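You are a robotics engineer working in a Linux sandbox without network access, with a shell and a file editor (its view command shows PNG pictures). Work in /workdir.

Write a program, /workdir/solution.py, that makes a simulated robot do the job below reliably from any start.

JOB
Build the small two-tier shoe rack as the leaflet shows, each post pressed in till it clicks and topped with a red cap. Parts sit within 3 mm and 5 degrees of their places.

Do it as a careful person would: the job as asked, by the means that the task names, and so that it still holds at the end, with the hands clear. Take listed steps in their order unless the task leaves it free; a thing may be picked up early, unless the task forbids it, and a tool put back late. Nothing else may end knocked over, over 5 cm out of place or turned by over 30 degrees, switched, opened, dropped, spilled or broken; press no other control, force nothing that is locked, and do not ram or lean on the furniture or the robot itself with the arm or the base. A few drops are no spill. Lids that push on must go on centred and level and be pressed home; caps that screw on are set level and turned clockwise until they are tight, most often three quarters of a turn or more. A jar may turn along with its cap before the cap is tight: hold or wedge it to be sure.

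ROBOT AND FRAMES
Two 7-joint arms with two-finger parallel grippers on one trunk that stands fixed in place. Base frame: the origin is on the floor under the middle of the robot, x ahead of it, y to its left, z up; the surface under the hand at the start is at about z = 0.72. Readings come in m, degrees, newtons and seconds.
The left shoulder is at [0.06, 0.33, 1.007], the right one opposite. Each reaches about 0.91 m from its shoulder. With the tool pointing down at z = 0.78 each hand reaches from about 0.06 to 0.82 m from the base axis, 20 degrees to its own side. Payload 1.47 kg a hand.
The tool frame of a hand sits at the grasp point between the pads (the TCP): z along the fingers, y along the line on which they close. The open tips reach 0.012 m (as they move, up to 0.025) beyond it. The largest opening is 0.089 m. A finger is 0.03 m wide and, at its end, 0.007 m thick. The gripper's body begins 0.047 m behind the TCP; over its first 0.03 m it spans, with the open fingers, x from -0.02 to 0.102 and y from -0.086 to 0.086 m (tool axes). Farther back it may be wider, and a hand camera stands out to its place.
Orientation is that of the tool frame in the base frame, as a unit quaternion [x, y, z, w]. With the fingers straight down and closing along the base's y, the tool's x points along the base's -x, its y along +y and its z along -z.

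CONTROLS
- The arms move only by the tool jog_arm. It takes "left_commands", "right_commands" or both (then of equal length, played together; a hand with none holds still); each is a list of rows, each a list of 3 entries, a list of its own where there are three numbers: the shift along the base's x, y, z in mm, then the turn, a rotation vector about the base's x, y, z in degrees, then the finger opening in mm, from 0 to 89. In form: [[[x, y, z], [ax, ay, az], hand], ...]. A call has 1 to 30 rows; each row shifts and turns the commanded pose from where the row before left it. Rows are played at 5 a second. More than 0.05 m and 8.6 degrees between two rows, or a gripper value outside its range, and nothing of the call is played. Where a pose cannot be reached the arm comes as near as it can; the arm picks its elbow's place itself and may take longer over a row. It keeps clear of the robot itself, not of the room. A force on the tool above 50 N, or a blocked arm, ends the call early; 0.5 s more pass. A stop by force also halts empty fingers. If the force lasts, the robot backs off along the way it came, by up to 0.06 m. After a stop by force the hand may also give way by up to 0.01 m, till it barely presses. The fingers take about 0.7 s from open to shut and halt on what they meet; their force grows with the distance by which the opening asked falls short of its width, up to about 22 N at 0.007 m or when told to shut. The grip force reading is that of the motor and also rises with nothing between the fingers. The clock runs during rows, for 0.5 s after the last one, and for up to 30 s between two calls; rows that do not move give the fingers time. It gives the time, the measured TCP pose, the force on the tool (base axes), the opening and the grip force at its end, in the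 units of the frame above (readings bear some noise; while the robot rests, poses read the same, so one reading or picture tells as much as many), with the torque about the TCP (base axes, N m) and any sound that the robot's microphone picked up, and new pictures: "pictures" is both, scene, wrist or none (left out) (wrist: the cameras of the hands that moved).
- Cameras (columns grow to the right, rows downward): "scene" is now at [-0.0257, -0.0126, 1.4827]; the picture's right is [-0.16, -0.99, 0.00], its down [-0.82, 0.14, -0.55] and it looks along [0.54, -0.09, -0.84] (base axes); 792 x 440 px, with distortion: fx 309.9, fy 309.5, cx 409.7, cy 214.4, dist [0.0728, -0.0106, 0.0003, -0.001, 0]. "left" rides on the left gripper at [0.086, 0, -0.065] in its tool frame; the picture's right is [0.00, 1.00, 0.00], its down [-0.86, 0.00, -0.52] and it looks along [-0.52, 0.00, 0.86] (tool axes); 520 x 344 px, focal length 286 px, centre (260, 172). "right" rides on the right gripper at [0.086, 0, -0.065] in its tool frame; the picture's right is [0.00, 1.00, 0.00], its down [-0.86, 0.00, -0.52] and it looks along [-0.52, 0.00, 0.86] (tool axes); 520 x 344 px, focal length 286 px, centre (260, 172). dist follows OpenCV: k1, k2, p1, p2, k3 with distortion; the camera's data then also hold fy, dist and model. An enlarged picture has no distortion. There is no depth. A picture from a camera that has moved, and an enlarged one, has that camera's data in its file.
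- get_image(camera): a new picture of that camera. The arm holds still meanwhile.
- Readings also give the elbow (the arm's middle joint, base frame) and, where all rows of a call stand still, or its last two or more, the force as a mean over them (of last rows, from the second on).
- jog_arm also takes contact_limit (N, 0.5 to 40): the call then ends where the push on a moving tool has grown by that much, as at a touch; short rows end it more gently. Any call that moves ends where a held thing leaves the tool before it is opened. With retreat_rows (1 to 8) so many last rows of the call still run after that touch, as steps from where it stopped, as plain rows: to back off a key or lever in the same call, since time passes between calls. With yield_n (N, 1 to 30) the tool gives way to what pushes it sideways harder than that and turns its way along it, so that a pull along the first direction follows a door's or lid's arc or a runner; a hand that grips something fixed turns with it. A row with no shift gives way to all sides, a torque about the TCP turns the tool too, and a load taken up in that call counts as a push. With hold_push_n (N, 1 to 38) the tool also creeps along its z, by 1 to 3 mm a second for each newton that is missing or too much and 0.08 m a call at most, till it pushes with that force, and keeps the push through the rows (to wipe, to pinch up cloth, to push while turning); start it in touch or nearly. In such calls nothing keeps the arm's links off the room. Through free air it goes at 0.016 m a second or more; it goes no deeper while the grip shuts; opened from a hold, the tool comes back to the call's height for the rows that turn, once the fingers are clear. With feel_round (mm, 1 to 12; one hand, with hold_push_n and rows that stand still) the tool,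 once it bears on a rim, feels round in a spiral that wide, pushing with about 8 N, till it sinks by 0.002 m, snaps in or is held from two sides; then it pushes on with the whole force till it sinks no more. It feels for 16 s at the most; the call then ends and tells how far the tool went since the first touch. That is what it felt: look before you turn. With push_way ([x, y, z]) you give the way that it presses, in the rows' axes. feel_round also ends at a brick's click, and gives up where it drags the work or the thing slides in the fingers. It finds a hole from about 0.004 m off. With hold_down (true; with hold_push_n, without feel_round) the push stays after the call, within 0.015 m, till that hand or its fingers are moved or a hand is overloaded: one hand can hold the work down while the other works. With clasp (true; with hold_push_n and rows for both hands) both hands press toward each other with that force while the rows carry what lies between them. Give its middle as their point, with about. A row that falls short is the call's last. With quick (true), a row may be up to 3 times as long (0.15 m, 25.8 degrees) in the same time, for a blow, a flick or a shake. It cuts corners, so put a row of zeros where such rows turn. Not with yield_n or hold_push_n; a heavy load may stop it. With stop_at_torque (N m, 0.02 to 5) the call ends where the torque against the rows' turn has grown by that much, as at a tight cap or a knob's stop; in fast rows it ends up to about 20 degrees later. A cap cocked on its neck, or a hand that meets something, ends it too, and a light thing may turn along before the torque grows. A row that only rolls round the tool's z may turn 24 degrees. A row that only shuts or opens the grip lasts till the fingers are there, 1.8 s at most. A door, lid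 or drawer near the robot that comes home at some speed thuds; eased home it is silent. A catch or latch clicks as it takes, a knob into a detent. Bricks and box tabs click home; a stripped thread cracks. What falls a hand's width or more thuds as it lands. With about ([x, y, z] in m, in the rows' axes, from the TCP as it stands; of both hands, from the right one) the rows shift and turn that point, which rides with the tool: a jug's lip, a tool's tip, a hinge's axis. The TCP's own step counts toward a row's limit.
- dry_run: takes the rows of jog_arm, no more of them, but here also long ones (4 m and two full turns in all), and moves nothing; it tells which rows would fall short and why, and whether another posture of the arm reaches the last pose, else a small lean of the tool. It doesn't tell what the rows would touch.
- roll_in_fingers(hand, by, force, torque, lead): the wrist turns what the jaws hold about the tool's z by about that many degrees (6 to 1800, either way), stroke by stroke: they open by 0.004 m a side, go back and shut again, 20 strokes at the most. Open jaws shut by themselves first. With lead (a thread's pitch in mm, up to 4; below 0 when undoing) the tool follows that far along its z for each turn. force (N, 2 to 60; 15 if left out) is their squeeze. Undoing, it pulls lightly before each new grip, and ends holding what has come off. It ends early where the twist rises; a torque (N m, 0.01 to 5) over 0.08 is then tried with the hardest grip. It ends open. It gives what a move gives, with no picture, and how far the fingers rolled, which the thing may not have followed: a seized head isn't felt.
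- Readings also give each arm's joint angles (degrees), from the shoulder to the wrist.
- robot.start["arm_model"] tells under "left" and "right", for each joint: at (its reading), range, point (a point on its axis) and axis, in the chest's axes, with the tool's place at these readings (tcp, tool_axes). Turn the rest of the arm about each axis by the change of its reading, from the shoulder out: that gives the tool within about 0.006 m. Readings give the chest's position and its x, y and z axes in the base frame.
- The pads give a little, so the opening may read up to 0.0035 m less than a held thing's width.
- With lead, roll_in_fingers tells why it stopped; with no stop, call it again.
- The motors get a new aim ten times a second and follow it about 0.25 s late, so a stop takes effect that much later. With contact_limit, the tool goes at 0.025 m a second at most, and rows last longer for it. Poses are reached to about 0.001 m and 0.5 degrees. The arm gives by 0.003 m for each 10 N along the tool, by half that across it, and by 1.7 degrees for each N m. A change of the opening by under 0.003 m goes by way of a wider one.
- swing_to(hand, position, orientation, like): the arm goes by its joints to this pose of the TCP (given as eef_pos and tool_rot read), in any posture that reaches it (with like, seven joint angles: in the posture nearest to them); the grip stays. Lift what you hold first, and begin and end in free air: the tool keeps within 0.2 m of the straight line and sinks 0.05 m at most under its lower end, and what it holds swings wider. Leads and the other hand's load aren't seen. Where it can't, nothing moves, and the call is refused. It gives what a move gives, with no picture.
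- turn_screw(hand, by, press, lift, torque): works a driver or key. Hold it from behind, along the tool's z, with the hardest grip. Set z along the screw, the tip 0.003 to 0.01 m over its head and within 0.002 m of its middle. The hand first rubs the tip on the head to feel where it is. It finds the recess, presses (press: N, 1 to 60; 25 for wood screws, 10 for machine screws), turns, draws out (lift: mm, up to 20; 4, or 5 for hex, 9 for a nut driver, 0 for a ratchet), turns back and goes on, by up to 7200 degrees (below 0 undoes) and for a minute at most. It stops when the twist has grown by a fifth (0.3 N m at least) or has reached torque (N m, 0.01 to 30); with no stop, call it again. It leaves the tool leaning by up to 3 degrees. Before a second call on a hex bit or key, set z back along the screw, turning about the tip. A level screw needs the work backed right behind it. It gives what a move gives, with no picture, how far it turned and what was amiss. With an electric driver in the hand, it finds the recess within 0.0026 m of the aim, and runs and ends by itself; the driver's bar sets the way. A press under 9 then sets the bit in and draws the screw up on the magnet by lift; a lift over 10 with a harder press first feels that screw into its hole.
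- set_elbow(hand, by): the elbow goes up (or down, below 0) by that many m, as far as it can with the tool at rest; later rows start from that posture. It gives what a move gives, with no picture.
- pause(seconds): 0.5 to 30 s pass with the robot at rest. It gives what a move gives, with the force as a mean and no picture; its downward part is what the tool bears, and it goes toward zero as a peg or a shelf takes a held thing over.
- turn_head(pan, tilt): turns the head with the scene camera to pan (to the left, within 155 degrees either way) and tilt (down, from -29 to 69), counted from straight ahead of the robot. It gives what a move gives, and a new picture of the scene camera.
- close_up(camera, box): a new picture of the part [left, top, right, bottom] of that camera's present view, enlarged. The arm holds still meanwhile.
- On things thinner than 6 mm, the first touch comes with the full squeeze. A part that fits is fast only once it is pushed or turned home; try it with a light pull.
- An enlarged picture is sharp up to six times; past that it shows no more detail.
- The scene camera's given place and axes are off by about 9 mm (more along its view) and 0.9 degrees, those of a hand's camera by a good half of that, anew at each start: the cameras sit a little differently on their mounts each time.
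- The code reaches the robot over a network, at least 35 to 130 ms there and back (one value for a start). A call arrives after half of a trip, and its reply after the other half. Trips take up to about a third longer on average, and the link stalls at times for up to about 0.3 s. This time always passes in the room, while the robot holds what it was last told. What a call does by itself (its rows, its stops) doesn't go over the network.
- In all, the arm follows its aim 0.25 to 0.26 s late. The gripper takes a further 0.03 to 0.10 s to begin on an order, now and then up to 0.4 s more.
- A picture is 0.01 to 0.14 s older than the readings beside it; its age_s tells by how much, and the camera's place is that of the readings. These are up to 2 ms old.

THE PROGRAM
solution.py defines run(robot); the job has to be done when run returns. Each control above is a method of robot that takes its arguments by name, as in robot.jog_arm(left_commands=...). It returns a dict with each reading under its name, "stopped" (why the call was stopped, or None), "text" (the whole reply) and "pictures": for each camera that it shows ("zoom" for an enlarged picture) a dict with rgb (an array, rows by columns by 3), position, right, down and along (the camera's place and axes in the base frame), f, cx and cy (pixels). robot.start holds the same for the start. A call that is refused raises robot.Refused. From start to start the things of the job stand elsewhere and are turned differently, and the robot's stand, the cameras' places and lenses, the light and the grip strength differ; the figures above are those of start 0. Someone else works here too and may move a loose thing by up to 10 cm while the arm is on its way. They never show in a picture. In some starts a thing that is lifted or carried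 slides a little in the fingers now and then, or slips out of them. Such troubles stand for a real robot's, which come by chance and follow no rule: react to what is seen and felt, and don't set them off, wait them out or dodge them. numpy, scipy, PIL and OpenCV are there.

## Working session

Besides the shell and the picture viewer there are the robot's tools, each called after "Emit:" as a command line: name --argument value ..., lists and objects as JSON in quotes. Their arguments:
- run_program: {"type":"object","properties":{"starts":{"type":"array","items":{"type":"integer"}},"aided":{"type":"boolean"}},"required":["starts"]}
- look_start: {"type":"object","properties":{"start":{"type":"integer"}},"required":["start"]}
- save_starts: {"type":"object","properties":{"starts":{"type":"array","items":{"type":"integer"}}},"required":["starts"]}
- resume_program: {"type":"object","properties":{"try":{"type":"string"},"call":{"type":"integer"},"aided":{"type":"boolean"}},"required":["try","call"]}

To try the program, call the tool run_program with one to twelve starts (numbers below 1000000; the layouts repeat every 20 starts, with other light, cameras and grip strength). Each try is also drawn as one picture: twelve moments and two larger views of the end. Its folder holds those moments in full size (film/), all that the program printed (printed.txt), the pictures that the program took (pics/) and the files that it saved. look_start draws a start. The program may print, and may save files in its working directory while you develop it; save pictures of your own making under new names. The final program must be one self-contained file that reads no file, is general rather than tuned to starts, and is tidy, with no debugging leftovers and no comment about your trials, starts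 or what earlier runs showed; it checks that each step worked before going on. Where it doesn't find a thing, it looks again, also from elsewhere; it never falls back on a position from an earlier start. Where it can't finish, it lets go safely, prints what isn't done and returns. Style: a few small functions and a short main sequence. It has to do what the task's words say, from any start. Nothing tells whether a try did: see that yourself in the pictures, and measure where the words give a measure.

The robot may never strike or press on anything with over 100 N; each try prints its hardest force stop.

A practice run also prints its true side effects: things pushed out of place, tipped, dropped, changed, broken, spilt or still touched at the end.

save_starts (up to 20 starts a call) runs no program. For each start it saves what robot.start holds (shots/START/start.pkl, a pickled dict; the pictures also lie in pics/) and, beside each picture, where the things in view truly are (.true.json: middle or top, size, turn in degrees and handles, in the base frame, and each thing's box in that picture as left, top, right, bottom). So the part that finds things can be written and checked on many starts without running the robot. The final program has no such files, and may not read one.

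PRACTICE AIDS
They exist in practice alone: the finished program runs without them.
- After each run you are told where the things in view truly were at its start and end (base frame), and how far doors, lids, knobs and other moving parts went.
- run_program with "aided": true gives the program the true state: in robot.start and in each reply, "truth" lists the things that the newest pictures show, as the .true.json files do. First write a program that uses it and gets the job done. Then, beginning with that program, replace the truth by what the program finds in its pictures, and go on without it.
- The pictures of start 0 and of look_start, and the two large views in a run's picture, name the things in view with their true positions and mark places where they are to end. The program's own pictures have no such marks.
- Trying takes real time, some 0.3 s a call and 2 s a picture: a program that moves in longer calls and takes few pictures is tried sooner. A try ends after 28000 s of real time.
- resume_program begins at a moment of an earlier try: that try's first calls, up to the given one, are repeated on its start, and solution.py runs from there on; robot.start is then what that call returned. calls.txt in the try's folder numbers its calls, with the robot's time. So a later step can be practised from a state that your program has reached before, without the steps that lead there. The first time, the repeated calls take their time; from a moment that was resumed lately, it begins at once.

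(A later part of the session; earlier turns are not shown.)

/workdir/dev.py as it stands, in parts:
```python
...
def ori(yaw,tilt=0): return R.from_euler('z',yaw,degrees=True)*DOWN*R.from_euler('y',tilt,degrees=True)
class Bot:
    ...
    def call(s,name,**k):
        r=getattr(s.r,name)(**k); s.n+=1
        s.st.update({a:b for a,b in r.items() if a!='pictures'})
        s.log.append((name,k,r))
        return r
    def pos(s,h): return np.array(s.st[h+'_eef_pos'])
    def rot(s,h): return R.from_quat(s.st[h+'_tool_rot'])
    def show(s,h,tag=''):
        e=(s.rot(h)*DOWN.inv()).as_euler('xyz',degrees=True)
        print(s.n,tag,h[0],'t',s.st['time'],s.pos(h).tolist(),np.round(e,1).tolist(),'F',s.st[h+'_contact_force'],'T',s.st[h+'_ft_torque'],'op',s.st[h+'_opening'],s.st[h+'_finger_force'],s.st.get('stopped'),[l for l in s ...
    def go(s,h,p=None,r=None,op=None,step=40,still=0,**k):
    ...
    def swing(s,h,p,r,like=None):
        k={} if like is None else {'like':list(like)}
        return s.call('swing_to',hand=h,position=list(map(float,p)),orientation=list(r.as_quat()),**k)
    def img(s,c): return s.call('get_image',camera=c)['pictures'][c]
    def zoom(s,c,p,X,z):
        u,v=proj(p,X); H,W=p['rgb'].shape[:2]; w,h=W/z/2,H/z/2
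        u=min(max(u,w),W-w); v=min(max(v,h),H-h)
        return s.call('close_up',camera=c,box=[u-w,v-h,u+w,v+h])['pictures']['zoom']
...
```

View /workdir/m.png

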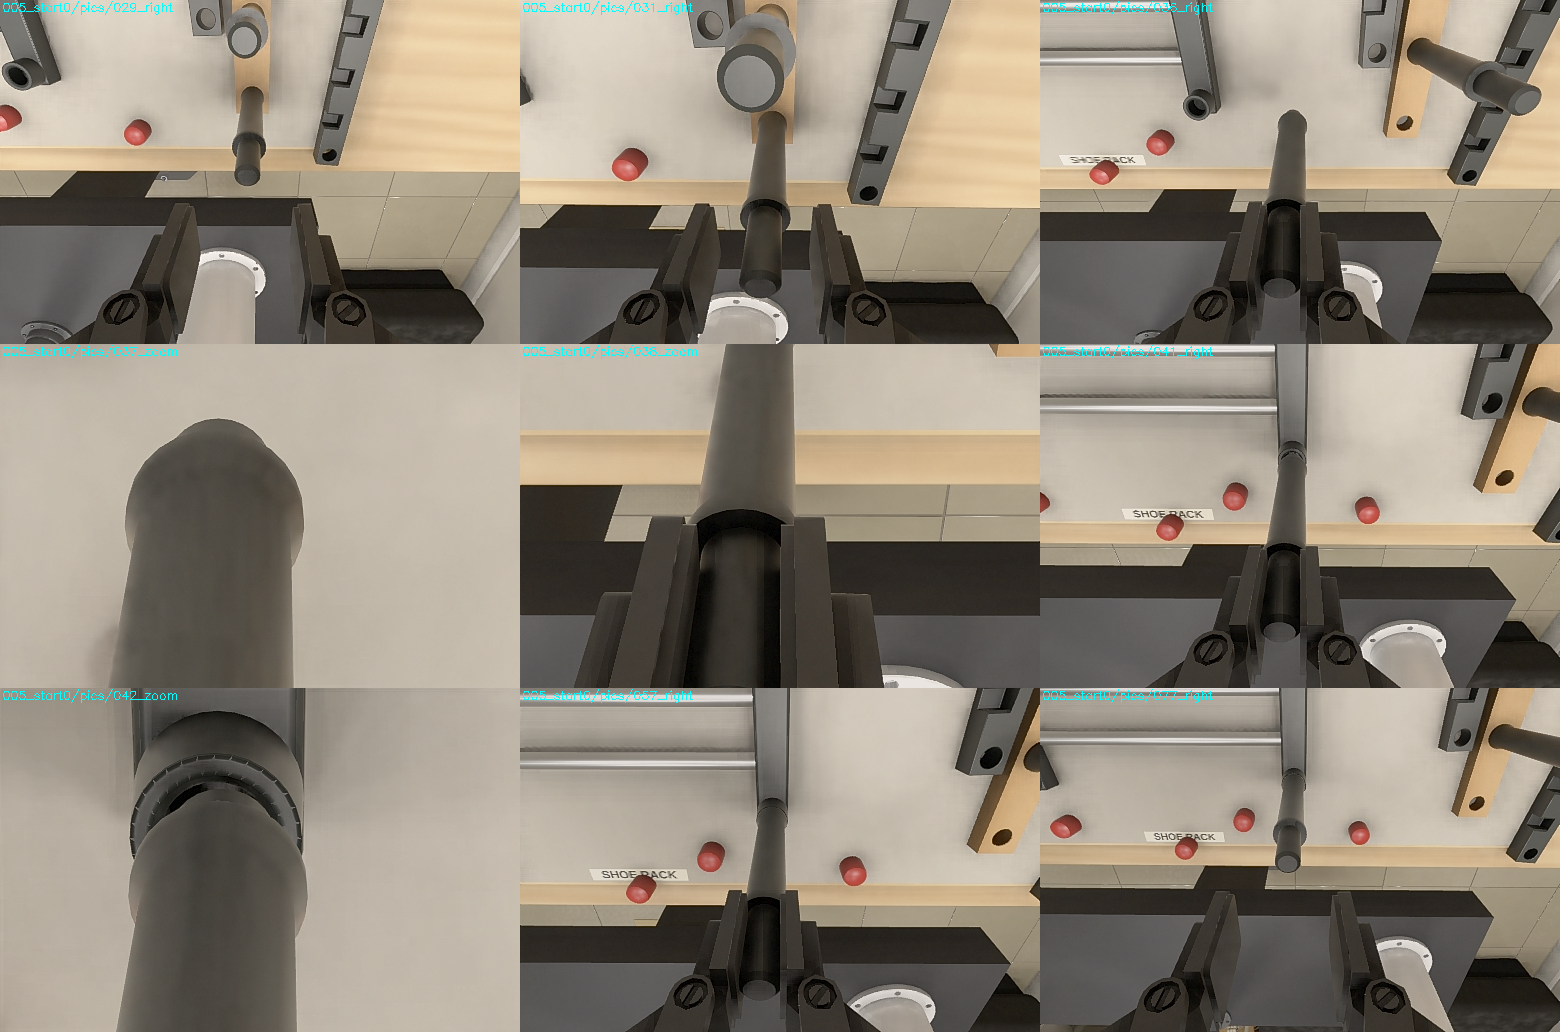

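```bash
cd /workdir; cat > solution.py <<'E'
import sys; sys.path.insert(0,'/workdir')
from dev import *
def run(robot):
    b=Bot(robot); out=[]
    def look(h,X,yaw,tilt,dist,tag,zs=()):
        r=ori(yaw,tilt); p=np.array(X)-r.apply(np.array([0.086,0,-0.065])+dist*np.array([-0.52,0,0.855]))
        b.go(h,p,r,still=1); pic=b.img(h); out.append((tag,h,pic,b.pos(h),b.rot(h).as_quat()))
        for Y,z in zs: out.append((tag+'z',h,b.zoom(h,pic,Y,z),b.pos(h),b.rot(h).as_quat()))
    for h in('left','right'): b.go(h,[0.40,b.pos(h)[1],1.06])
    b.swing('right',[0.25,-0.62,1.05],ori(120),like=[-60,-20,0,130,0,70,0]); print(b.st['right_joint angles'])
    b.swing('left',[0.25,0.62,1.05],ori(240),like=[-60,-20,0,130,0,70,0]); print(b.st['left_joint angles'])
    p=b.call('turn_head',pan=0,tilt=56)['pictures']['scene']; out.append(('scene','scene',p,None,None))
    for X,z in (([0.47,-0.03,0.76],2),([0.47,-0.03,0.76],4.5)): out.append(('scenez','scene',b.zoom('scene',p,X,z),None,None))
    T=[0.47,-0.03,0.76]
    h='right'
    b.go(h,[0.4,-0.3,1.05],ori(180))
    for yaw,tilt in((100,0),(180,30),(180,0),(270,0),(270,30),(350,10)): look(h,T,yaw,tilt,0.33,'tier')
    b.go(h,[0.4,-0.2,1.05],ori(270))
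    look(h,[0.514,-0.332,0.75],270,31,0.30,'rail',[([0.514+dx,-0.332,0.75],4) for dx in(-0.09,-0.03,0.03,0.09)])
    look(h,[0.514,-0.332,0.75],270,0,0.30,'rail',[([0.514+dx,-0.332,0.75],4) for dx in(-0.09,0.03)])
    look(h,[0.34,-0.375,0.85],270,-15,0.25,'post',[([0.34,-0.375,0.87],4),([0.34,-0.375,0.77],4)])
    look(h,[0.298,-0.249,0.74],270,-10,0.25,'cap',[([0.298,-0.249,0.742],6)])
    b.go(h,[0.25,-0.62,1.05],ori(120))
    h='left'
    b.go(h,[0.4,0.3,1.05],ori(180))
    for yaw,tilt in((260,0),(180,30),(180,0),(90,0),(90,30),(10,10)): look(h,T,yaw,tilt,0.33,'tier')
    look(h,[0.44,0.24,0.75],90,20,0.25,'rod',[([0.3,0.236,0.747],5),([0.58,0.236,0.747],5)])
    look(h,[0.367,0.11,0.76],90,-15,0.2,'socket',[([0.375,0.11,0.755],3)])
    pickle.dump(out,open('views.pkl','wb'))
E
```

```text
(no output)
```

Emit:
run_program --starts '[0]'

```text
start 0: the program ran to its end; ended at 69 s after 59 calls; force stops 0; side effects: none; picture: runs/006_start0/film.png
truly, at the start (base frame, m): notched rail middle [0.382, -0.469, 0.742], turned 85.0 degrees; notched rail middle [0.514, -0.332, 0.742], turned 92.0 degrees; steel rod middle [0.44, 0.186, 0.747], turned 0.0 degrees; steel rod middle [0.44, 0.236, 0.747], turned 0.0 degrees; steel rod middle [0.44, 0.286, 0.747], turned 0.0 degrees; steel rod middle [0.44, 0.336, 0.747], turned 0.0 degrees; red end cap middle [0.275, -0.033, 0.742], turned -86.0 degrees; red end cap middle [0.304, 0.107, 0.742], turned -153.0 degrees; red end cap middle [0.314, -0.11, 0.742], turned -21.0 degrees; red end cap middle [0.298, -0.249, 0.742], turned -161.0 degrees; round post middle [0.34, -0.375, 0.813], turned -90.0 degrees; round post middle [0.41, -0.375, 0.813], turned -90.0 degrees; round post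 middle [0.48, -0.375, 0.813], turned -90.0 degrees; round post middle [0.55, -0.375, 0.813], turned -90.0 degrees; lower tier middle [0.47, -0.03, 0.752], turned -90.0 degrees; shoe rack work board middle [0.44, -0.03, 0.734], turned -90.0 degrees
truly, at the end (base frame, m): notched rail middle [0.382, -0.469, 0.742], turned 85.0 degrees; notched rail middle [0.514, -0.332, 0.742], turned 92.0 degrees; steel rod middle [0.44, 0.186, 0.747], turned 0.0 degrees; steel rod middle [0.44, 0.236, 0.747], turned 0.0 degrees; steel rod middle [0.44, 0.286, 0.747], turned 0.0 degrees; steel rod middle [0.44, 0.336, 0.747], turned 0.0 degrees; red end cap middle [0.275, -0.033, 0.742], turned -86.0 degrees; red end cap middle [0.304, 0.107, 0.742], turned -153.0 degrees; red end cap middle [0.314, -0.11, 0.742], turned -21.0 degrees; red end cap middle [0.298, -0.249, 0.742], turned -161.0 degrees; round post middle [0.34, -0.375, 0.813], turned -90.0 degrees; round post middle [0.41, -0.375, 0.813], turned -90.0 degrees; round post middle [0.48, -0.375, 0.813], turned -90.0 degrees; round post middle [0.55, -0.375, 0.813], turned -90.0 degrees; lower tier middle [0.47, -0.03, 0.752], turned -90.0 degrees; shoe rack work board middle [0.44, -0.03, 0.734], turned -90.0 degrees
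[-56.9, -25.9, -0.1, 128.0, 0.3, 77.8, 2.8]
[-55.4, -25.9, -1.3, 128.2, -0.3, 77.7, 3.4]
```

```bash
cd /workdir; python3 - <<'E'
import pickle,cv2,numpy as np
V=pickle.load(open('runs/006_start0/views.pkl','rb'))
print([(i,v[0]) for i,v in enumerate(V)])
def tile(idx,cols,w,g=0.7):
    ims=[]
    for i in idx:
        im=V[i][2]['rgb'][...,::-1]; im=cv2.resize(im,(w,int(w*344/520)),interpolation=cv2.INTER_AREA); im=(255*(im/255.)**g).astype(np.uint8); cv2.putText(im,str(i),(3,14),0,.5,(0,255,255),1); ims.append(im)
    while len(ims)%cols: ims.append(ims[0]*0)
    cv2.imwrite('m.png',np.vstack([np.hstack(ims[i:i+cols]) for i in range(0,len(ims),cols)]))
tile([2,4,6,9,10,11,15,17,18,19,21,28,29,30,32,31],4,390)
E
```

```text
[(0, 'scene'), (1, 'scenez'), (2, 'scenez'), (3, 'tier'), (4, 'tier'), (5, 'tier'), (6, 'tier'), (7, 'tier'), (8, 'tier'), (9, 'rail'), (10, 'railz'), (11, 'railz'), (12, 'railz'), (13, 'railz'), (14, 'rail'), (15, 'railz'), (16, 'railz'), (17, 'post'), (18, 'postz'), (19, 'postz'), (20, 'cap'), (21, 'capz'), (22, 'tier'), (23, 'tier'), (24, 'tier'), (25, 'tier'), (26, 'tier'), (27, 'tier'), (28, 'rod'), (29, 'rodz'), (30, 'rodz'), (31, 'socket'), (32, 'socketz')]
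```

View /workdir/m.png

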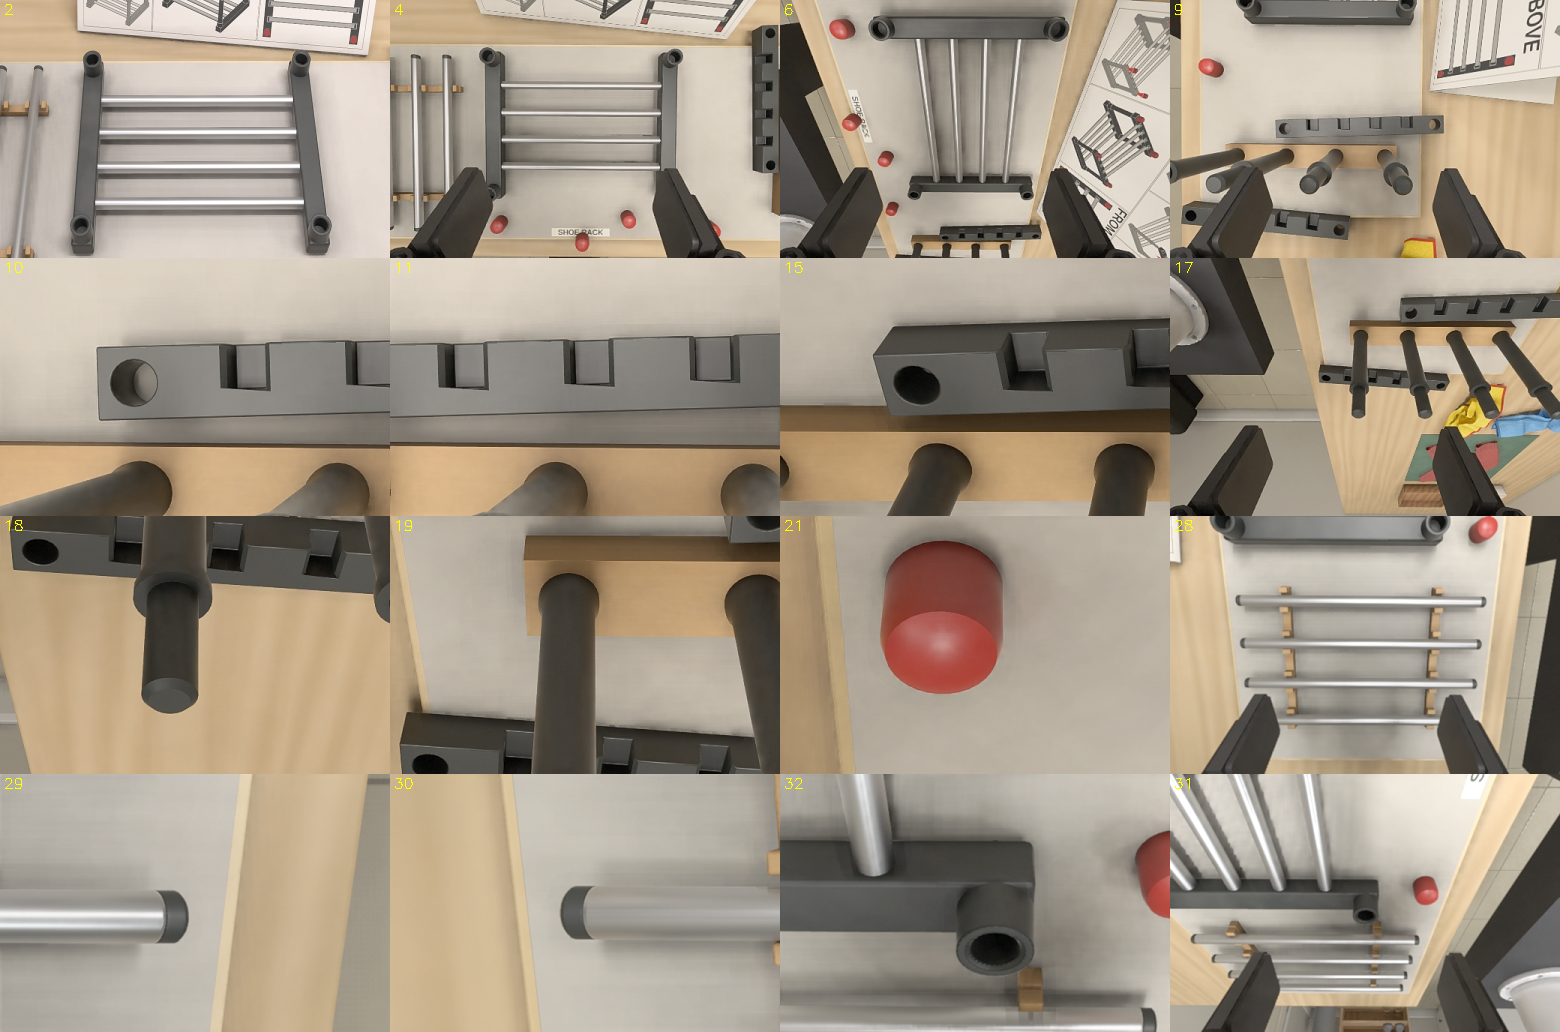

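```bash
cd /workdir; cat > vis0.py <<'E'
import numpy as np, cv2
from scipy.spatial.transform import Rotation as R
from scipy.optimize import least_squares
from scipy import ndimage
def pose(p=(0,0,0),w=(0,0,0)):
    T=np.eye(4); T[:3,:3]=R.from_rotvec(w).as_matrix(); T[:3,3]=p; return T
def place(T,P): return np.asarray(P)@T[:3,:3].T+T[:3,3]
def box(x,y,z): return np.array([(a,b,c) for a in x for b in y for c in z],float)
def lathe(*rings,at=(0,0,0),n=32):
    a=np.arange(n)*2*np.pi/n
    return np.vstack([np.c_[r*np.cos(a),r*np.sin(a),np.full(n,z)] for r,z in rings])+at
class View:
    def __init__(s,p,hidden=()):
        s.rgb=p['rgb']; s.f=p['f']; s.c=np.array([p['cx'],p['cy']])-0.5
        s.nominal=np.eye(4); s.nominal[:3]=np.c_[p['right'],p['down'],p['along'],p['position']]
        s.nominal[:3,:3]=R.from_matrix(s.nominal[:3,:3]).as_matrix()
        s.pose=s.nominal.copy(); s.k=1
        g=s.rgb.astype(np.float32)
        s.grey=cv2.GaussianBlur(g.mean(2),(0,0),0.8)
        s.hidden=list(hidden)
    def project(s,P):
        q=(P-s.pose[:3,3])@s.pose[:3,:3]
        return s.c+s.f*s.k*q[...,:2]/np.maximum(q[...,2:],0.005)
def fingers(T,op):
    tip=0.025-0.013*(op/0.089)**2.5
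    out=[]
    for sgn in(1,-1):
        y=op/2
        out.append(place(T,np.vstack([box((-.017,.017),(sgn*(y-.003),sgn*(y+.011)),(tip+.003,)),box((-.02,.02),(sgn*(y-.003),sgn*(y+.02)),(tip-.03,-.047))])))
        out.append(place(T,box((-.022,.022),(sgn*(y-.003),sgn*(y+.045)),(tip-.04,-.05))))
    return out
def mask(v,pieces):
    m=np.zeros(v.grey.shape,np.uint8)
    for P in pieces: cv2.fillConvexPoly(m,cv2.convexHull(np.clip(v.project(P)*16,-1e7,1e7).astype(np.int32)),1,shift=4)
    return m
def outline(pieces,blank,v,step=4):
    I,J,TT,N=[],[],[],[]; base=0
    H,W=v.grey.shape
    hid=cv2.dilate(mask(v,list(blank)+v.hidden),np.ones((5,5),np.uint8))
    solid=mask(v,pieces)
    for P in pieces:
        uv=v.project(P); h=cv2.convexHull(uv.astype(np.float32),returnPoints=False)[:,0]; g=np.roll(h,-1)
        d=uv[g]-uv[h]; L=np.linalg.norm(d,axis=1); S=np.r_[0,np.cumsum(L)]
        s=np.arange(step/2,S[-1],step); k=np.searchsorted(S,s)-1; t=(s-S[k])/L[k]
        n=np.c_[d[k,1],-d[k,0]]/L[k,None]; px=uv[h[k]]+t[:,None]*d[k]
        o=np.round(px+2.5*n).astype(int); ok=(o[:,0]>4)&(o[:,0]<W-5)&(o[:,1]>4)&(o[:,1]<H-5)
        ok[ok]=(solid[o[ok,1],o[ok,0]]==0)&(hid[o[ok,1],o[ok,0]]==0)
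        I+=[h[k][ok]+base]; J+=[g[k][ok]+base]; TT+=[t[ok]]; N+=[n[ok]]; base+=len(P)
    return [np.concatenate(a) for a in(I,J,TT,N)]
def interp(V,I,J,T): return V[I]+T[:,None]*(V[J]-V[I])
def edges(im,px,n,reach,floor=4):
    s=np.arange(-reach-1.5,reach+1.6,.5); Q=px[:,None]+s[:,None]*n[:,None]
    prof=ndimage.map_coordinates(im,[Q[...,1],Q[...,0]],order=1,mode='nearest')
    g=prof[:,3:]-prof[:,:-3]; s=(s[3:]+s[:-3])/2; g=g/1.5
    k=np.argmax((g*np.exp(-.5*(s/reach)**2))[:,1:-1],1)+1; r=np.arange(len(k))
    for _ in range(2): k=np.clip(k+(g[r,k+1]>g[r,k])*1-(g[r,k-1]>g[r,k])*1,1,len(s)-2)
    a,b,c=g[r,k-1],g[r,k],g[r,k+1]
    off=s[k]+.5*np.clip(.5*(a-c)/np.minimum(a-2*b+c,-1e-6),-1,1)
    return off,(b>floor)&(b>=a)&(b>=c)
def refine(scene,x0,sigma,reaches,verbose=False):
    x=np.array(x0,float); x0=x.copy(); sigma=np.array(sigma,float)
    for reach in reaches:
        M=[]; tot=0
        for pieces,blank,v in scene(x):
            I,J,T,N=outline(pieces,blank,v); px=v.project(interp(np.vstack(pieces),I,J,T))
            off,ok=edges(getattr(v,'ch',v.grey),px,N,reach); M.append((I[ok],J[ok],T[ok],N[ok],(px+off[:,None]*N)[ok])); tot+=len(I)
        def res(u):
            x=x0+u*sigma
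            return [((v.project(interp(np.vstack(pieces),I,J,T))-px)*N).sum(1) for (pieces,_,v),(I,J,T,N,px) in zip(scene(x),M)]
        sc=max(reach/5,.4)
        u=least_squares(lambda u:np.concatenate(res(u)+[.3*u]),(x-x0)/sigma,loss='cauchy',f_scale=sc,max_nfev=8).x; x=x0+u*sigma
        r=res(u)
        if verbose: print(reach,tot,[f'{np.median(abs(a)):.2f}/{np.median(a):.2f}' for a in r if len(a)])
    return x,(abs(np.concatenate(r))<1).sum()/max(tot,1)
def draw(pieces,blank,v,g=0.7):
    im=(255*(v.rgb[...,::-1]/255.)**g).astype(np.uint8).copy()
    I,J,T,N=outline(pieces,blank,v); px=v.project(interp(np.vstack(pieces),I,J,T))
    for p in px: cv2.circle(im,tuple(np.round(p*16).astype(int)),10,(0,255,0),-1,cv2.LINE_AA,4)
    return im
def tile(ims,cols,w,name='m.png'):
    ims=[cv2.resize(im,(w,int(w*344/520)),interpolation=cv2.INTER_AREA) for im in ims]
    while len(ims)%cols: ims.append(ims[0]*0)
    cv2.imwrite(name,np.vstack([np.hstack(ims[i:i+cols]) for i in range(0,len(ims),cols)]))
E
cat > geo.py <<'E'
from vis0 import *
import pickle
np.set_printoptions(precision=2,suppress=True,linewidth=200)
D=pickle.load(open('runs/006_start0/views.pkl','rb'))
def mk(i):
    t,h,p,pos,q=D[i]; v=View(p); v.cam=h
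    if pos is not None: v.hidden=fingers(pose(pos,R.from_quat(q).as_rotvec()),0.089)
    return v
def tier(g):
    hl,hw,hb,sx,sy,sr,sh,z0=g
    P=[box((-hl,hl),(s*sy-hw,s*sy+hw),(z0,hb)) for s in(1,-1)]+[lathe((sr,hb),(sr,sh),at=(a*sx,b*sy,0)) for a in(1,-1) for b in(1,-1)]
    return P
RODS=[box((x-.008,x+.008),(-.13,.13),(.004,.02)) for x in(-.063,-.021,.021,.063)]
g0=np.array([.1175,.0125,.024,.103,.14,.012,.042,0])
VS=[mk(i) for i in(2,3,4,5,6,7,8,22,23,24,25,26,27)]
cams=['right','left','scene']
def scene(x):
    T=pose(x[:3],(0,0,x[3])); P=[place(T,p) for p in tier(x[22:30])]; B=[place(T,p) for p in RODS]
    for v in VS:
        k=4+6*cams.index(v.cam); v.pose=v.nominal@pose(x[k:k+3],x[k+3:k+6]); v.k=1+x[30+cams.index(v.cam)]
        yield P,B,v
if __name__=='__main__':
    x0=np.r_[.47,-.03,.731,0,np.zeros(18),g0,0,0,0]
    s=np.r_[.005,.005,.002,.01,[.005]*3,[.01]*3,[.005]*3,[.01]*3,[.01]*3,[.02]*3,[1e-6]*8,[1e-6]*3]
    x,q=refine(scene,x0,s,(14,10,6,4),True)
    s[22:29]=.002
    x,q=refine(scene,x,s,(4,3,2),True)
    def rep(x): print(q,'tier',x[:4]*1000,'\n',x[4:22].reshape(3,6)*1000,'\ng',x[22:30]*1000,x[30:]*1000)
    rep(x); pickle.dump(x,open('cal0.pkl','wb'))
    tile([draw(*a) for a in scene(x)][:6],3,520)
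    s[30:32]=.01
    x,q=refine(scene,x,s,(2,2),True); rep(x)
E
time python3 geo.py
```

```text
14 2437 ['2.55/0.95', '0.74/0.36', '0.84/0.75', '1.17/1.08', '1.19/0.99', '1.24/0.94', '1.02/0.97', '0.97/0.76', '0.90/0.84', '0.99/0.93', '0.98/0.86', '1.00/0.81', '0.92/0.82']
10 2387 ['0.76/0.61', '0.65/0.42', '0.78/0.58', '0.82/0.70', '0.67/0.44', '0.57/0.47', '0.66/0.57', '0.55/0.41', '0.85/0.62', '0.63/0.57', '0.57/0.47', '0.72/0.58', '0.68/0.66']
6 2415 ['0.41/0.05', '0.64/-0.42', '0.21/0.00', '0.32/0.22', '0.56/-0.00', '0.16/0.01', '0.23/0.14', '0.44/-0.27', '0.24/0.17', '0.33/0.26', '0.51/-0.05', '0.20/0.09', '0.32/0.27']
4 2431 ['0.32/0.12', '0.63/-0.48', '0.22/-0.00', '0.30/0.17', '0.57/-0.06', '0.15/-0.00', '0.20/0.10', '0.45/-0.30', '0.21/0.14', '0.24/0.21', '0.50/-0.03', '0.19/0.06', '0.30/0.25']
4 2428 ['0.30/0.17', '0.23/-0.09', '0.16/-0.11', '0.10/-0.01', '0.26/0.04', '0.13/-0.11', '0.12/-0.04', '0.23/0.07', '0.13/0.04', '0.12/0.02', '0.25/0.10', '0.12/-0.02', '0.19/0.13']
3 2428 ['0.18/0.04', '0.22/-0.02', '0.15/-0.12', '0.10/-0.02', '0.25/0.04', '0.13/-0.11', '0.15/-0.05', '0.21/0.11', '0.13/0.03', '0.13/-0.02', '0.22/0.13', '0.12/0.00', '0.17/0.11']
2 2421 ['0.15/-0.02', '0.21/0.03', '0.14/-0.09', '0.10/-0.02', '0.27/0.02', '0.12/-0.10', '0.14/-0.05', '0.19/0.12', '0.12/0.04', '0.12/-0.03', '0.21/0.12', '0.11/0.01', '0.18/0.10']
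0.9016935150764147 tier [470.01 -30.24 735.09   2.31] 
 [[  6.26   1.17  -1.01 -12.28   1.15  -6.18]
 [  2.89  -2.98  -3.53  -0.77   2.41  -5.75]
 [-12.39  -2.05   8.04   3.64   9.9   -7.66]] 
g [116.26  12.32  18.79 104.14 138.71  12.04  37.4    0.  ] [ 0. -0. -0.]
2 2417 ['0.12/-0.04', '0.22/0.04', '0.15/-0.10', '0.10/-0.02', '0.25/0.02', '0.12/-0.10', '0.13/-0.04', '0.19/0.12', '0.13/0.05', '0.11/-0.03', '0.21/0.13', '0.11/0.01', '0.18/0.11']
2 2425 ['0.12/-0.04', '0.22/0.04', '0.15/-0.10', '0.10/-0.03', '0.26/0.02', '0.12/-0.10', '0.14/-0.04', '0.19/0.11', '0.13/0.04', '0.12/-0.02', '0.21/0.14', '0.11/0.02', '0.18/0.11']
0.902680412371134 tier [470.01 -30.25 735.23   2.27] 
 [[  6.27   1.19  -0.52 -12.33   1.07  -6.15]
 [  2.87  -2.9   -1.67  -0.53   2.45  -5.72]
 [-10.4   -0.59  10.7    5.3    7.89  -6.04]] 
g [115.86  12.28  18.69 103.77 138.24  12.01  37.24   0.  ] [ 1.95 -2.33 -0.  ]
real	0m3.174s
user	0m5.284s
sys	0m0.157s
```

```bash
cd /workdir; cat > geo2.py <<'E'
from geo import *
x=pickle.load(open('cal0.pkl','rb'))
def cal(i):
    v=mk(i); k=4+6*cams.index(v.cam); v.pose=v.nominal@pose(x[k:k+3],x[k+3:k+6]); return v
def back(v,uv,z):
    d=v.pose[:3,:3]@np.r_[(np.array(uv)-v.c)/v.f,1]; return v.pose[:3,3]+d*(z-v.pose[2,3])/d[2]
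if __name__=='__main__':
    ims=[]
    T=pose(x[:3],(0,0,x[3])); P=[place(T,p) for p in tier(x[22:30])]; B=[place(T,p) for p in RODS]
    ims.append(draw(P,B,cal(32)))
    # rail
    vs=[cal(i) for i in(9,10,11,12,13,14,15,16)]
    def sc(y):
        T=pose((y[0],y[1],0),(0,0,y[2])); P=[place(T,box((-y[3],y[3]),(-y[4],y[4]),(y[5],y[6])))]
        return [(P,[],v) for v in vs]
    y,q=refine(sc,[.514,-.332,.035,.117,.0125,.731,.753],[.003,.003,.02,.002,.002,.002,.002],(8,5,3,2),True); print('rail',y*1000,q)
    ims+=[draw(*sc(y)[k]) for k in(1,6)]
    for k,nm in((1,'a'),(2,'b'),(3,'c'),(4,'d')):
        v=vs[k]; T=pose((y[0],y[1],y[6]),(0,0,y[2])); X,Y=np.meshgrid(np.arange(-.125,.125,.0002),np.arange(.02,-.02,-.0002))
        uv=v.project(place(T,np.stack([X,Y,0*X],-1))).astype(np.float32); o=cv2.remap(v.rgb,uv[...,0],uv[...,1],1)
        O=o if k==1 else np.where(O.sum(2,keepdims=True)>0,O,o)
    O=(255*(O[...,::-1]/255.)**.6).astype(np.uint8).copy()
    for m in range(-120,121,10): cv2.line(O,((m+125)*5,0),((m+125)*5,14),(0,0,255),1); cv2.putText(O,str(m),((m+125)*5-8,26),0,.35,(255,0,0),1)
    # post
    vs=[cal(i) for i in(17,18,19)]
    def post(g):
        rp,top,ch,rc,c1,rb,c0,b1=g
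        return [lathe((rp,c1),(rp,top-ch),(rp-ch,top)),lathe((rb,c0),(rc,c1-.003),(rc,c1)),lathe((rb,.75),(rb,c0)),lathe((rc,.749),(rc,.752),(rb,b1))]
    def sc(y): return [([p+(y[0],y[1],0) for p in post(y[2:])],[],v) for v in vs]
    y,q=refine(sc,[.34,-.375,.007,.895,.0015,.011,.862,.009,.855,.757],[.001,.0002]+[.002]*8,(10,6,3,2),True); print('post',y*1000,q)
    ims+=[draw(*sc(y)[k]) for k in(1,2)]
    vs=[cal(i) for i in(20,21)]
    for v in vs: g=v.rgb.astype(np.float32); v.ch=cv2.GaussianBlur(g[...,1]*2-g[...,0],(0,0),.8)
    def sc(y): return [([lathe((y[2],.731),(y[2],y[3]),(y[4],y[5]))+(y[0],y[1],0)],[],v) for v in vs]
    y,q=refine(sc,[.298,-.249,.0115,.751,.0105,.754],[.001,.001]+[.002]*4,(10,6,3,2),True); print('cap',y*1000,q)
    ims+=[draw(*sc(y)[1])]
    tile(ims,3,520); m=cv2.imread('m.png'); cv2.imwrite('m.png',np.vstack([m,np.pad(O,((0,0),(0,1560-O.shape[1]),(0,0)))]))
    print('rod',back(cal(29),(251,190),.747),back(cal(29),(217,190),.7535),back(cal(30),(228,185),.747),back(cal(30),(262,185),.7535))
E
python3 geo2.py
```

```text
8 1641 ['0.30/-0.15', '0.32/0.03', '0.23/-0.17', '0.24/0.00', '0.13/-0.06', '0.16/0.08', '0.12/-0.08', '0.07/0.07']
5 1639 ['0.29/-0.19', '0.27/0.02', '0.18/-0.13', '0.21/0.03', '0.11/-0.03', '0.12/0.11', '0.10/-0.07', '0.06/0.05']
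3 1639 ['0.29/-0.16', '0.20/0.02', '0.16/-0.08', '0.18/0.04', '0.11/0.02', '0.11/0.11', '0.09/-0.05', '0.06/0.03']
2 1639 ['0.28/-0.16', '0.18/0.02', '0.16/-0.06', '0.16/0.05', '0.12/0.04', '0.11/0.11', '0.09/-0.04', '0.06/0.02']
rail [ 513.99 -332.08   38.78  116.78   12.85  732.1   752.55] 0.7913361805979255
10 375 ['0.19/0.10', '0.28/0.02', '0.84/-0.70']
6 378 ['0.20/0.13', '0.15/0.05', '0.66/-0.53']
3 377 ['0.23/0.19', '0.13/0.04', '0.24/-0.13']
2 378 ['0.23/0.17', '0.14/0.06', '0.15/-0.06']
post [ 340.09 -375.85    7.4   893.65    2.03   11.38  857.92    9.64  854.96  760.66] 0.7724867724867724
10 183 ['0.33/0.33', '0.38/-0.14']
6 179 ['0.23/0.23', '0.20/-0.04']
3 176 ['0.21/0.21', '0.14/-0.01']
2 176 ['0.21/0.21', '0.14/-0.01']
cap [ 298.13 -248.89   11.83  746.63   10.64  750.84] 1.0
rod [0.3  0.24 0.75] [0.31 0.23 0.75] [0.58 0.24 0.75] [0.57 0.24 0.75]
```

View /workdir/m.png

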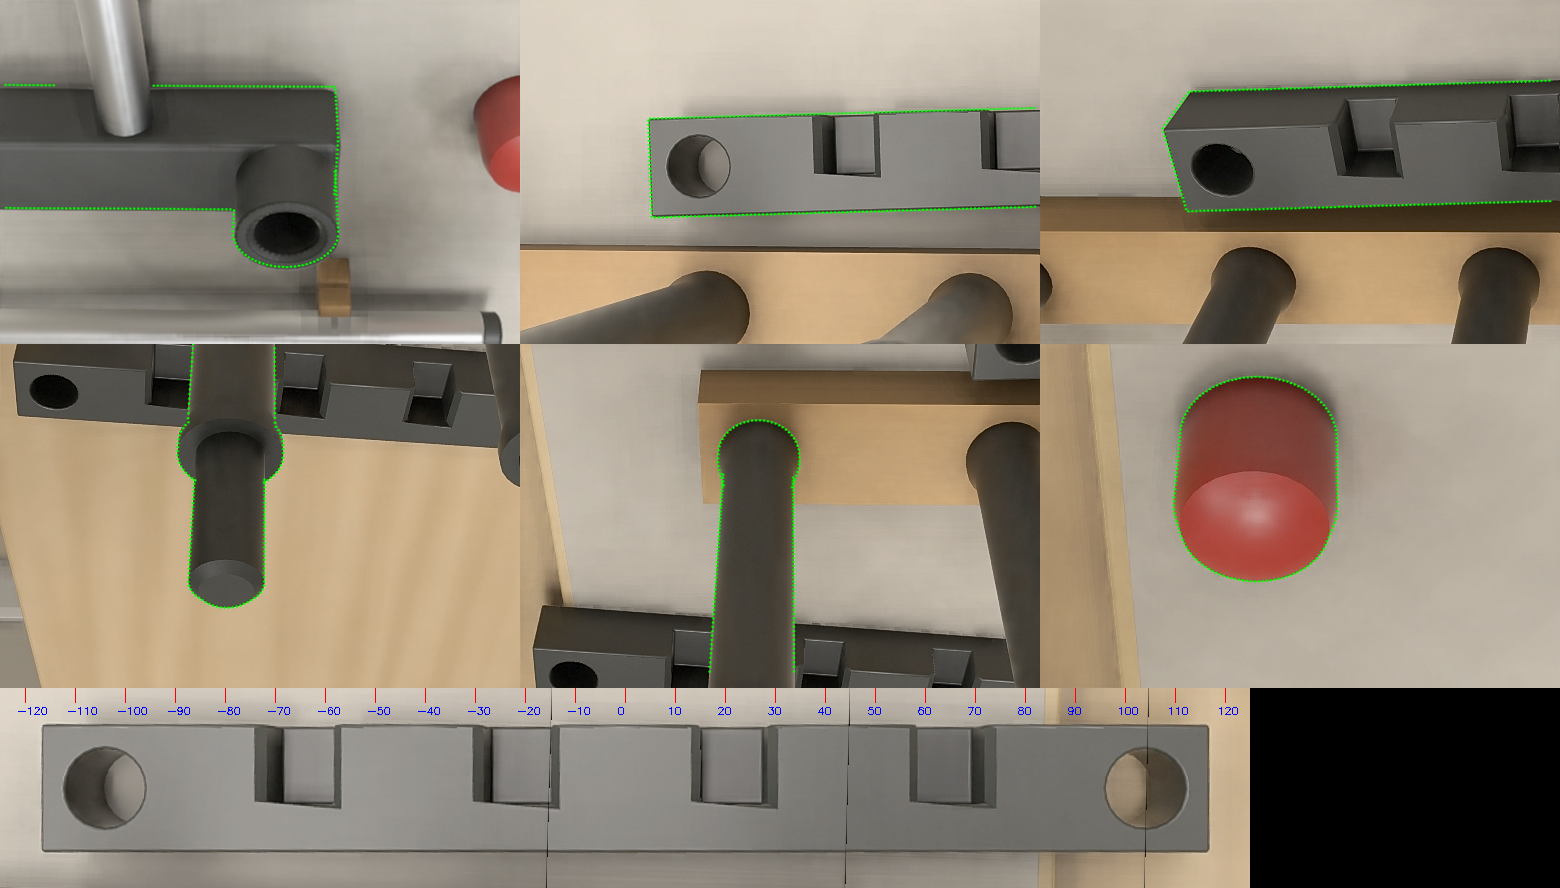

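```bash
cd /workdir; cat > geo3.py <<'E'
from geo import *
import geo
def cbox(hl,hw,z0,z1,c,c0):
    return np.vstack([box((-hl+c,hl-c),(-hw+c,hw-c),(z1,)),box((-hl+c0,hl-c0),(-hw+c0,hw-c0),(z0,)),box((-hl,hl),(-hw+c,hw-c),(z0+c0,z1-c)),box((-hl+c,hl-c),(-hw,hw),(z0+c0,z1-c))])
def tier(g):
    hl,hw,hb,sx,sy,sr,sh,c,c0,cs=g
    return [cbox(hl,hw,0,hb,c,c0)+(0,s*sy,0) for s in(1,-1)]+[lathe((sr,hb-.002),(sr,sh-cs),(sr-cs,sh),at=(a*sx,b*sy,0)) for a in(1,-1) for b in(1,-1)]
def scene(x):
    T=pose(x[:3],(0,0,x[3])); P=[place(T,p) for p in tier(x[22:32])]; B=[place(T,p) for p in RODS]
    for v in VS:
        k=4+6*cams.index(v.cam); v.pose=v.nominal@pose(x[k:k+3],x[k+3:k+6]); v.k=1+x[32+cams.index(v.cam)]
        yield P,B,v
if __name__=='__main__':
  VS+= [mk(31),mk(32)]
  def rep(x): print(q,'tier',x[:4]*1000,'\n',x[4:22].reshape(3,6)*1000,'\ng',x[22:32]*1000,x[32:]*1000)
  x0=pickle.load(open('cal0.pkl','rb')); x0=np.r_[x0[:22],.118,.013,.022,.105,.14,.0125,.042,.002,.002,.001,0,0,0]; x0[2]=.731
  s=np.r_[.005,.005,.004,.01,[.005]*3,[.01]*3,[.005]*3,[.01]*3,[.01]*3,[.02]*3,[.002]*10,[1e-6]*3]
  x,q=refine(scene,x0,s,(6,4,3,2,2),True); rep(x)
  s[25:27]=1e-7
  x,q=refine(scene,x0,s,(6,4,3,2,2),True); rep(x)
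  s[32:]=.01
  x,q=refine(scene,x0,s,(6,4,3,2,2),True); rep(x)
E
python3 geo3.py | grep -v '^[643] '
```

```text
2 2723 ['0.10/-0.07', '0.23/0.08', '0.12/-0.06', '0.08/-0.05', '0.22/0.05', '0.10/-0.07', '0.12/-0.05', '0.22/0.16', '0.15/0.08', '0.15/-0.04', '0.19/0.14', '0.10/0.02', '0.15/0.10', '0.18/0.17', '0.16/-0.06']
2 2715 ['0.11/-0.08', '0.23/0.08', '0.11/-0.07', '0.09/-0.04', '0.22/0.03', '0.10/-0.07', '0.12/-0.04', '0.22/0.17', '0.16/0.08', '0.15/-0.04', '0.19/0.13', '0.09/0.02', '0.14/0.10', '0.18/0.17', '0.15/-0.04']
0.958011049723757 tier [470.07 -30.24 732.47   1.96] 
 [[  6.31   1.32  -2.74 -11.88   1.09  -5.92]
 [  3.05  -2.99  -5.33  -0.68   2.01  -5.49]
 [ -3.63  -8.04   8.35   7.91  -0.    -0.3 ]] 
g [117.24  12.57  22.82 104.64 139.44  12.67  40.41   1.85   2.84   0.64] [ 0. -0. -0.]
2 2701 ['0.10/-0.08', '0.22/0.07', '0.12/-0.04', '0.08/-0.01', '0.24/0.08', '0.09/-0.05', '0.12/-0.03', '0.27/0.20', '0.17/0.07', '0.19/-0.07', '0.26/0.17', '0.10/0.04', '0.14/0.09', '0.17/0.14', '0.19/-0.06']
2 2695 ['0.11/-0.08', '0.22/0.06', '0.12/-0.04', '0.09/-0.03', '0.22/0.09', '0.09/-0.06', '0.10/-0.02', '0.27/0.21', '0.17/0.07', '0.20/-0.06', '0.27/0.17', '0.10/0.04', '0.13/0.09', '0.18/0.15', '0.18/-0.06']
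0.9591836734693877 tier [470.07 -30.25 732.36   2.01] 
 [[  6.36   1.36  -4.07 -11.79   1.04  -5.99]
 [  3.74  -2.23  -6.71   1.34   0.39  -6.07]
 [ -3.64  -7.7    4.91   8.3   -0.12  -0.41]] 
g [117.69  12.59  22.9  105.   140.    12.74  40.6    1.78   2.65   0.59] [ 0. -0. -0.]
2 2702 ['0.11/-0.09', '0.22/0.07', '0.11/-0.04', '0.09/-0.03', '0.25/0.08', '0.09/-0.05', '0.11/-0.02', '0.27/0.19', '0.18/0.07', '0.19/-0.07', '0.25/0.18', '0.09/0.04', '0.14/0.09', '0.17/0.14', '0.19/-0.05']
2 2679 ['0.13/-0.09', '0.21/0.06', '0.11/-0.04', '0.09/-0.04', '0.23/0.11', '0.09/-0.06', '0.10/-0.03', '0.26/0.20', '0.17/0.07', '0.20/-0.07', '0.26/0.17', '0.09/0.04', '0.14/0.09', '0.18/0.16', '0.18/-0.06']
0.9593131765584173 tier [470.08 -30.25 732.26   2.  ] 
 [[  6.36   1.24  -5.01 -12.11   1.04  -5.94]
 [  3.74  -2.37  -6.65   1.05   0.38  -6.04]
 [ -3.14  -9.16  10.64   6.62  -0.67  -0.21]] 
g [117.7   12.59  22.89 105.   140.    12.71  40.58   1.79   2.63   0.56] [ 3.21  0.14 -6.47]
```

```bash
cd /workdir; python3 - <<'E'
from geo2 import *
import json
np.set_printoptions(precision=3)
j=json.load(open('runs/003_start0/pics/003_zoom.json')); j['rgb']=cv2.imread('runs/003_start0/pics/003_zoom.png'); v=View(j); v.pose=v.nominal@pose(x[16:19],x[19:22])
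for uv in((149,402),(629,434)): print(back(v,uv,.72)-(.47,-.03,0))
for uv in((149,47),(682,74)): print(back(v,uv,.986)-(.47,-.03,0))
print([t for t in json.load(open('shots/8/pics/000_scene.true.json'))['things'] if t['name']=='leaflet'],[t for c in('left','right') for t in json.load(open(f'shots/8/pics/000_{c}.true.json'))['things'] if t['name']=='leaflet'])
print('rod',back(cal(29),(251,190),.747),back(cal(29),(217,190),.7535),back(cal(30),(228,185),.747),back(cal(30),(262,185),.7535))
v=cal(4)
print('tier rods',[back(v,(250,y*4/3),.75)-(.47,-.03,0) for y in(85,113,140,167)])
v=cal(17); print('stand',[back(v,np.array(u)*4/3,.749) for u in((181,70),(181,86),(340,70),(346,85))])
E
```

```text
[0.178 0.168 0.72 ]
[ 0.145 -0.25   0.72 ]
[0.315 0.155 0.986]
[ 0.285 -0.256  0.986]
[{'name': 'leaflet', 'centre': [0.683, 0.02, 0.853], 'size': [0.42, 0.193, 0.265], 'yaw': -86.0, 'tilt': 0, 'foot_top_z': [0.72, 0.985], 'box': [337, 29, 514, 155]}] [{'name': 'leaflet', 'centre': [0.683, 0.02, 0.853], 'size': [0.42, 0.193, 0.265], 'yaw': -86.0, 'tilt': 0, 'foot_top_z': [0.72, 0.985], 'box': [0, 87, 304, 344]}, {'name': 'leaflet', 'centre': [0.683, 0.02, 0.853], 'size': [0.42, 0.193, 0.265], 'yaw': -86.0, 'tilt': 0, 'foot_top_z': [0.72, 0.985], 'box': [265, 174, 520, 344]}]
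rod [0.296 0.236 0.747] [0.305 0.235 0.753] [0.584 0.236 0.747] [0.574 0.235 0.753]
tier rods [array([0.065, 0.005, 0.75 ]), array([0.021, 0.005, 0.75 ]), array([-0.022,  0.005,  0.75 ]), array([-0.066,  0.004,  0.75 ])]
stand [array([ 0.326, -0.362,  0.749]), array([ 0.325, -0.39 ,  0.749]), array([ 0.556, -0.36 ,  0.749]), array([ 0.578, -0.386,  0.749])]
```

```bash
cd /workdir; cat >> dev.py <<'E'
def fine(b,h,p,r):
    b.go(h,p,r)
    for _ in range(2):
        e=np.array(p)-b.pos(h); w=(r*b.rot(h).inv()).as_rotvec()
        if np.linalg.norm(e)<.0005 and np.linalg.norm(w)<.004: break
        b.go(h,b.pos(h)+e*.7,R.from_rotvec(w*.7)*b.rot(h))
def get(b,name,near):
    T=[t for t in b.st['truth'] if name in t['name']]
    return min(T,key=lambda t:np.linalg.norm(np.array(t['centre'][:2])-near[:2])) if T else None
def brief(t): return t and (t['centre'],t['yaw'],t['tilt'],t['foot_top_z'])
E
sed -i "s/s.st.get('stopped'),\[l for l in s.st\['text'\].split('\\\\n') if not l.startswith(('left','right','time','chest','head'))\])/(s.st.get('stopped') or '')[:14],[l for l in s.st['text'].split('\\\\n') if not l.startswith(('left','right','time','chest','head','stopped'))])/" dev.py
cat > solution.py <<'E'
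import sys; sys.path.insert(0,'/workdir')
from dev import *
def run(robot):
    b=Bot(robot); out=[]
    def snap(tag,h,X=None,z=3):
        p=b.img(h); out.append((tag,h,p,b.pos(h),b.rot(h).as_quat(),b.st[h+'_opening'],b.st['truth']))
        if X is not None: out.append((tag+'S','scene',b.zoom('scene',ps,X,z),b.pos(h),b.rot(h).as_quat(),b.st[h+'_opening'],b.st['truth']))
    def press(h,n,lim,tag,step=2):
        for i in range(n):
            r=b.go(h,b.pos(h)-[0,0,0.002*step],step=1,contact_limit=lim)
            if r['stopped'] or 'heard' in r or abs(r[h+'_contact_force'][2])>1.8: b.show(h,tag)
            if r['stopped'] or r[h+'_contact_force'][2]>lim: break
    for h in('left','right'): b.go(h,[0.40,b.pos(h)[1],1.06])
    b.swing('right',[0.4,-0.35,1.05],ori(180),like=[0,-20,0,130,0,70,0])
    b.swing('left',[0.25,0.62,1.05],ori(240),like=[-60,-20,0,130,0,70,0])
    ps=b.call('turn_head',pan=0,tilt=56)['pictures']['scene']
    h='right'; C=np.array([.47,-.03,0])
    for px,(sx,sy),tilt in((.55,(1,1),20),(.48,(-1,1),0),(.41,(1,-1),0),(.34,(-1,-1),0)):
        r=ori(180,tilt)
        b.go(h,[px,-.375,.97],r,op=40); snap('posthover',h)
        fine(b,h,[px-.003*(tilt>0),-.375,.888],r); snap('postat',h); b.go(h,op=0); b.go(h,still=1); b.show(h,'grip')
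        b.go(h,[px,-.375,.96],r,step=20); b.go(h,[px,-.3,.96],r)
        S=C+[sx*.105,sy*.14,0]; r=ori(180+(40 if tilt else 0),tilt); off=R.from_euler('z',40,degrees=True).apply([-.003*(tilt>0),0,0])
        b.go(h,[S[0],-.03 if sy>0 else -.25,.96],r); fine(b,h,S+[0,0,.945]+off,r); snap('postheld',h,S+[0,0,.83],5); print(brief(get(b,'post',S)))
        b.go(h,S+[0,0,.922]+off,r,step=3,contact_limit=6); b.show(h,'in')
        press(h,8,14,'post',1); b.go(h,op=40); b.go(h,S+[0,0,.97],r); snap('postdone',h); print(brief(get(b,'post',S)),brief(get(b,'tier',S)))
    for (x,y,a),sy,yaw,tilt in(((.514,-.332,2),1,180,0),((.382,-.469,-5),-1,180,0)):
        r=ori((360 if sy>0 else 180)+a)
        b.go(h,[.45,-.3,.97],ori(270)); b.go(h,[x,y,.97],r,op=38); fine(b,h,[x,y,.86],r); snap('railhover',h)
        fine(b,h,[x,y,.77],r); b.go(h,[x,y,.759],r,step=3,contact_limit=6); b.show(h,'railat'); snap('railat',h); b.go(h,op=0); b.go(h,still=1); b.show(h,'grip')
        b.go(h,[x,y,.97],r,step=25); b.go(h,still=6); b.show(h,'lifted'); b.go(h,[.42,-.2,.97],ori(270 if sy>0 else 180))
        S=C+[0,sy*.14,0]; r=ori(180)
        b.go(h,S+[0,0,.97],r); fine(b,h,S+[0,0,.955],r); snap('railheld',h,S+[0,0,.92],3.5); print(brief(get(b,'rail',S)))
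        press(h,12,12,'rail'); b.go(h,op=45); b.go(h,S+[0,0,.97],r); snap('raildone',h); print(brief(get(b,'rail',S)),brief(get(b,'tier',S)))
    b.go(h,[0.25,-0.62,1.05],ori(120)); h='left'
    for k,y in enumerate((.186,.236,.286,.336)[::-1]):
        r=ori(180); x=.44
        b.go(h,[x,max(y,.26),.97],r,op=30); 
        if y<.25: r=ori(270); b.go(h,[x,.3,.97],r); break
        fine(b,h,[x,y,.86],r); snap('rodhover',h); fine(b,h,[x,y,.761],r); snap('rodat',h); b.go(h,op=0); b.go(h,still=1); b.show(h,'grip')
        b.go(h,[x,y,.97],r,step=25);b.go(h,still=6); b.show(h,'lifted'); S=C+[.066-.044*k,0,0]; r=ori(90)
        b.go(h,S+[0,0,.97],r); fine(b,h,S+[0,0,.94],r); snap('rodheld',h,S+[0,0,.92],3.5); print(brief(get(b,'rod',S)))
        press(h,12,8,'rod'); b.go(h,op=28); b.go(h,S+[0,0,.97],r); snap('roddone',h); print(brief(get(b,'rod',S)))
    b.go(h,[0.25,0.62,1.05],ori(240)); h='right'
    for (x,y),(sx,sy) in(((.298,-.249),(-1,-1)),((.275,-.033),(1,-1))):
        r=ori(90); b.go(h,[x,y,.97],r,op=45); fine(b,h,[x,y,.86],r); snap('caphover',h); fine(b,h,[x,y,.761],r); snap('capat',h); b.go(h,op=0); b.go(h,still=1); b.show(h,'grip')
        b.go(h,[x,y,.97],r,step=25); S=C+[sx*.105,sy*.14,0]; r=ori(180)
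        b.go(h,S+[0,0,.97],r); fine(b,h,S+[0,0,.956],r); snap('capheld',h,S+[0,0,.92],6); print(brief(get(b,'cap',S)))
        press(h,14,15,'cap',1); b.go(h,op=45); b.go(h,S+[0,0,.98],r); snap('capdone',h,S+[0,0,.9],4); print(brief(get(b,'cap',S)),brief(get(b,'tier',S)))
    pickle.dump(out,open('views.pkl','wb'))
    print('\n'*2000)
E
```

```text
(no output)
```

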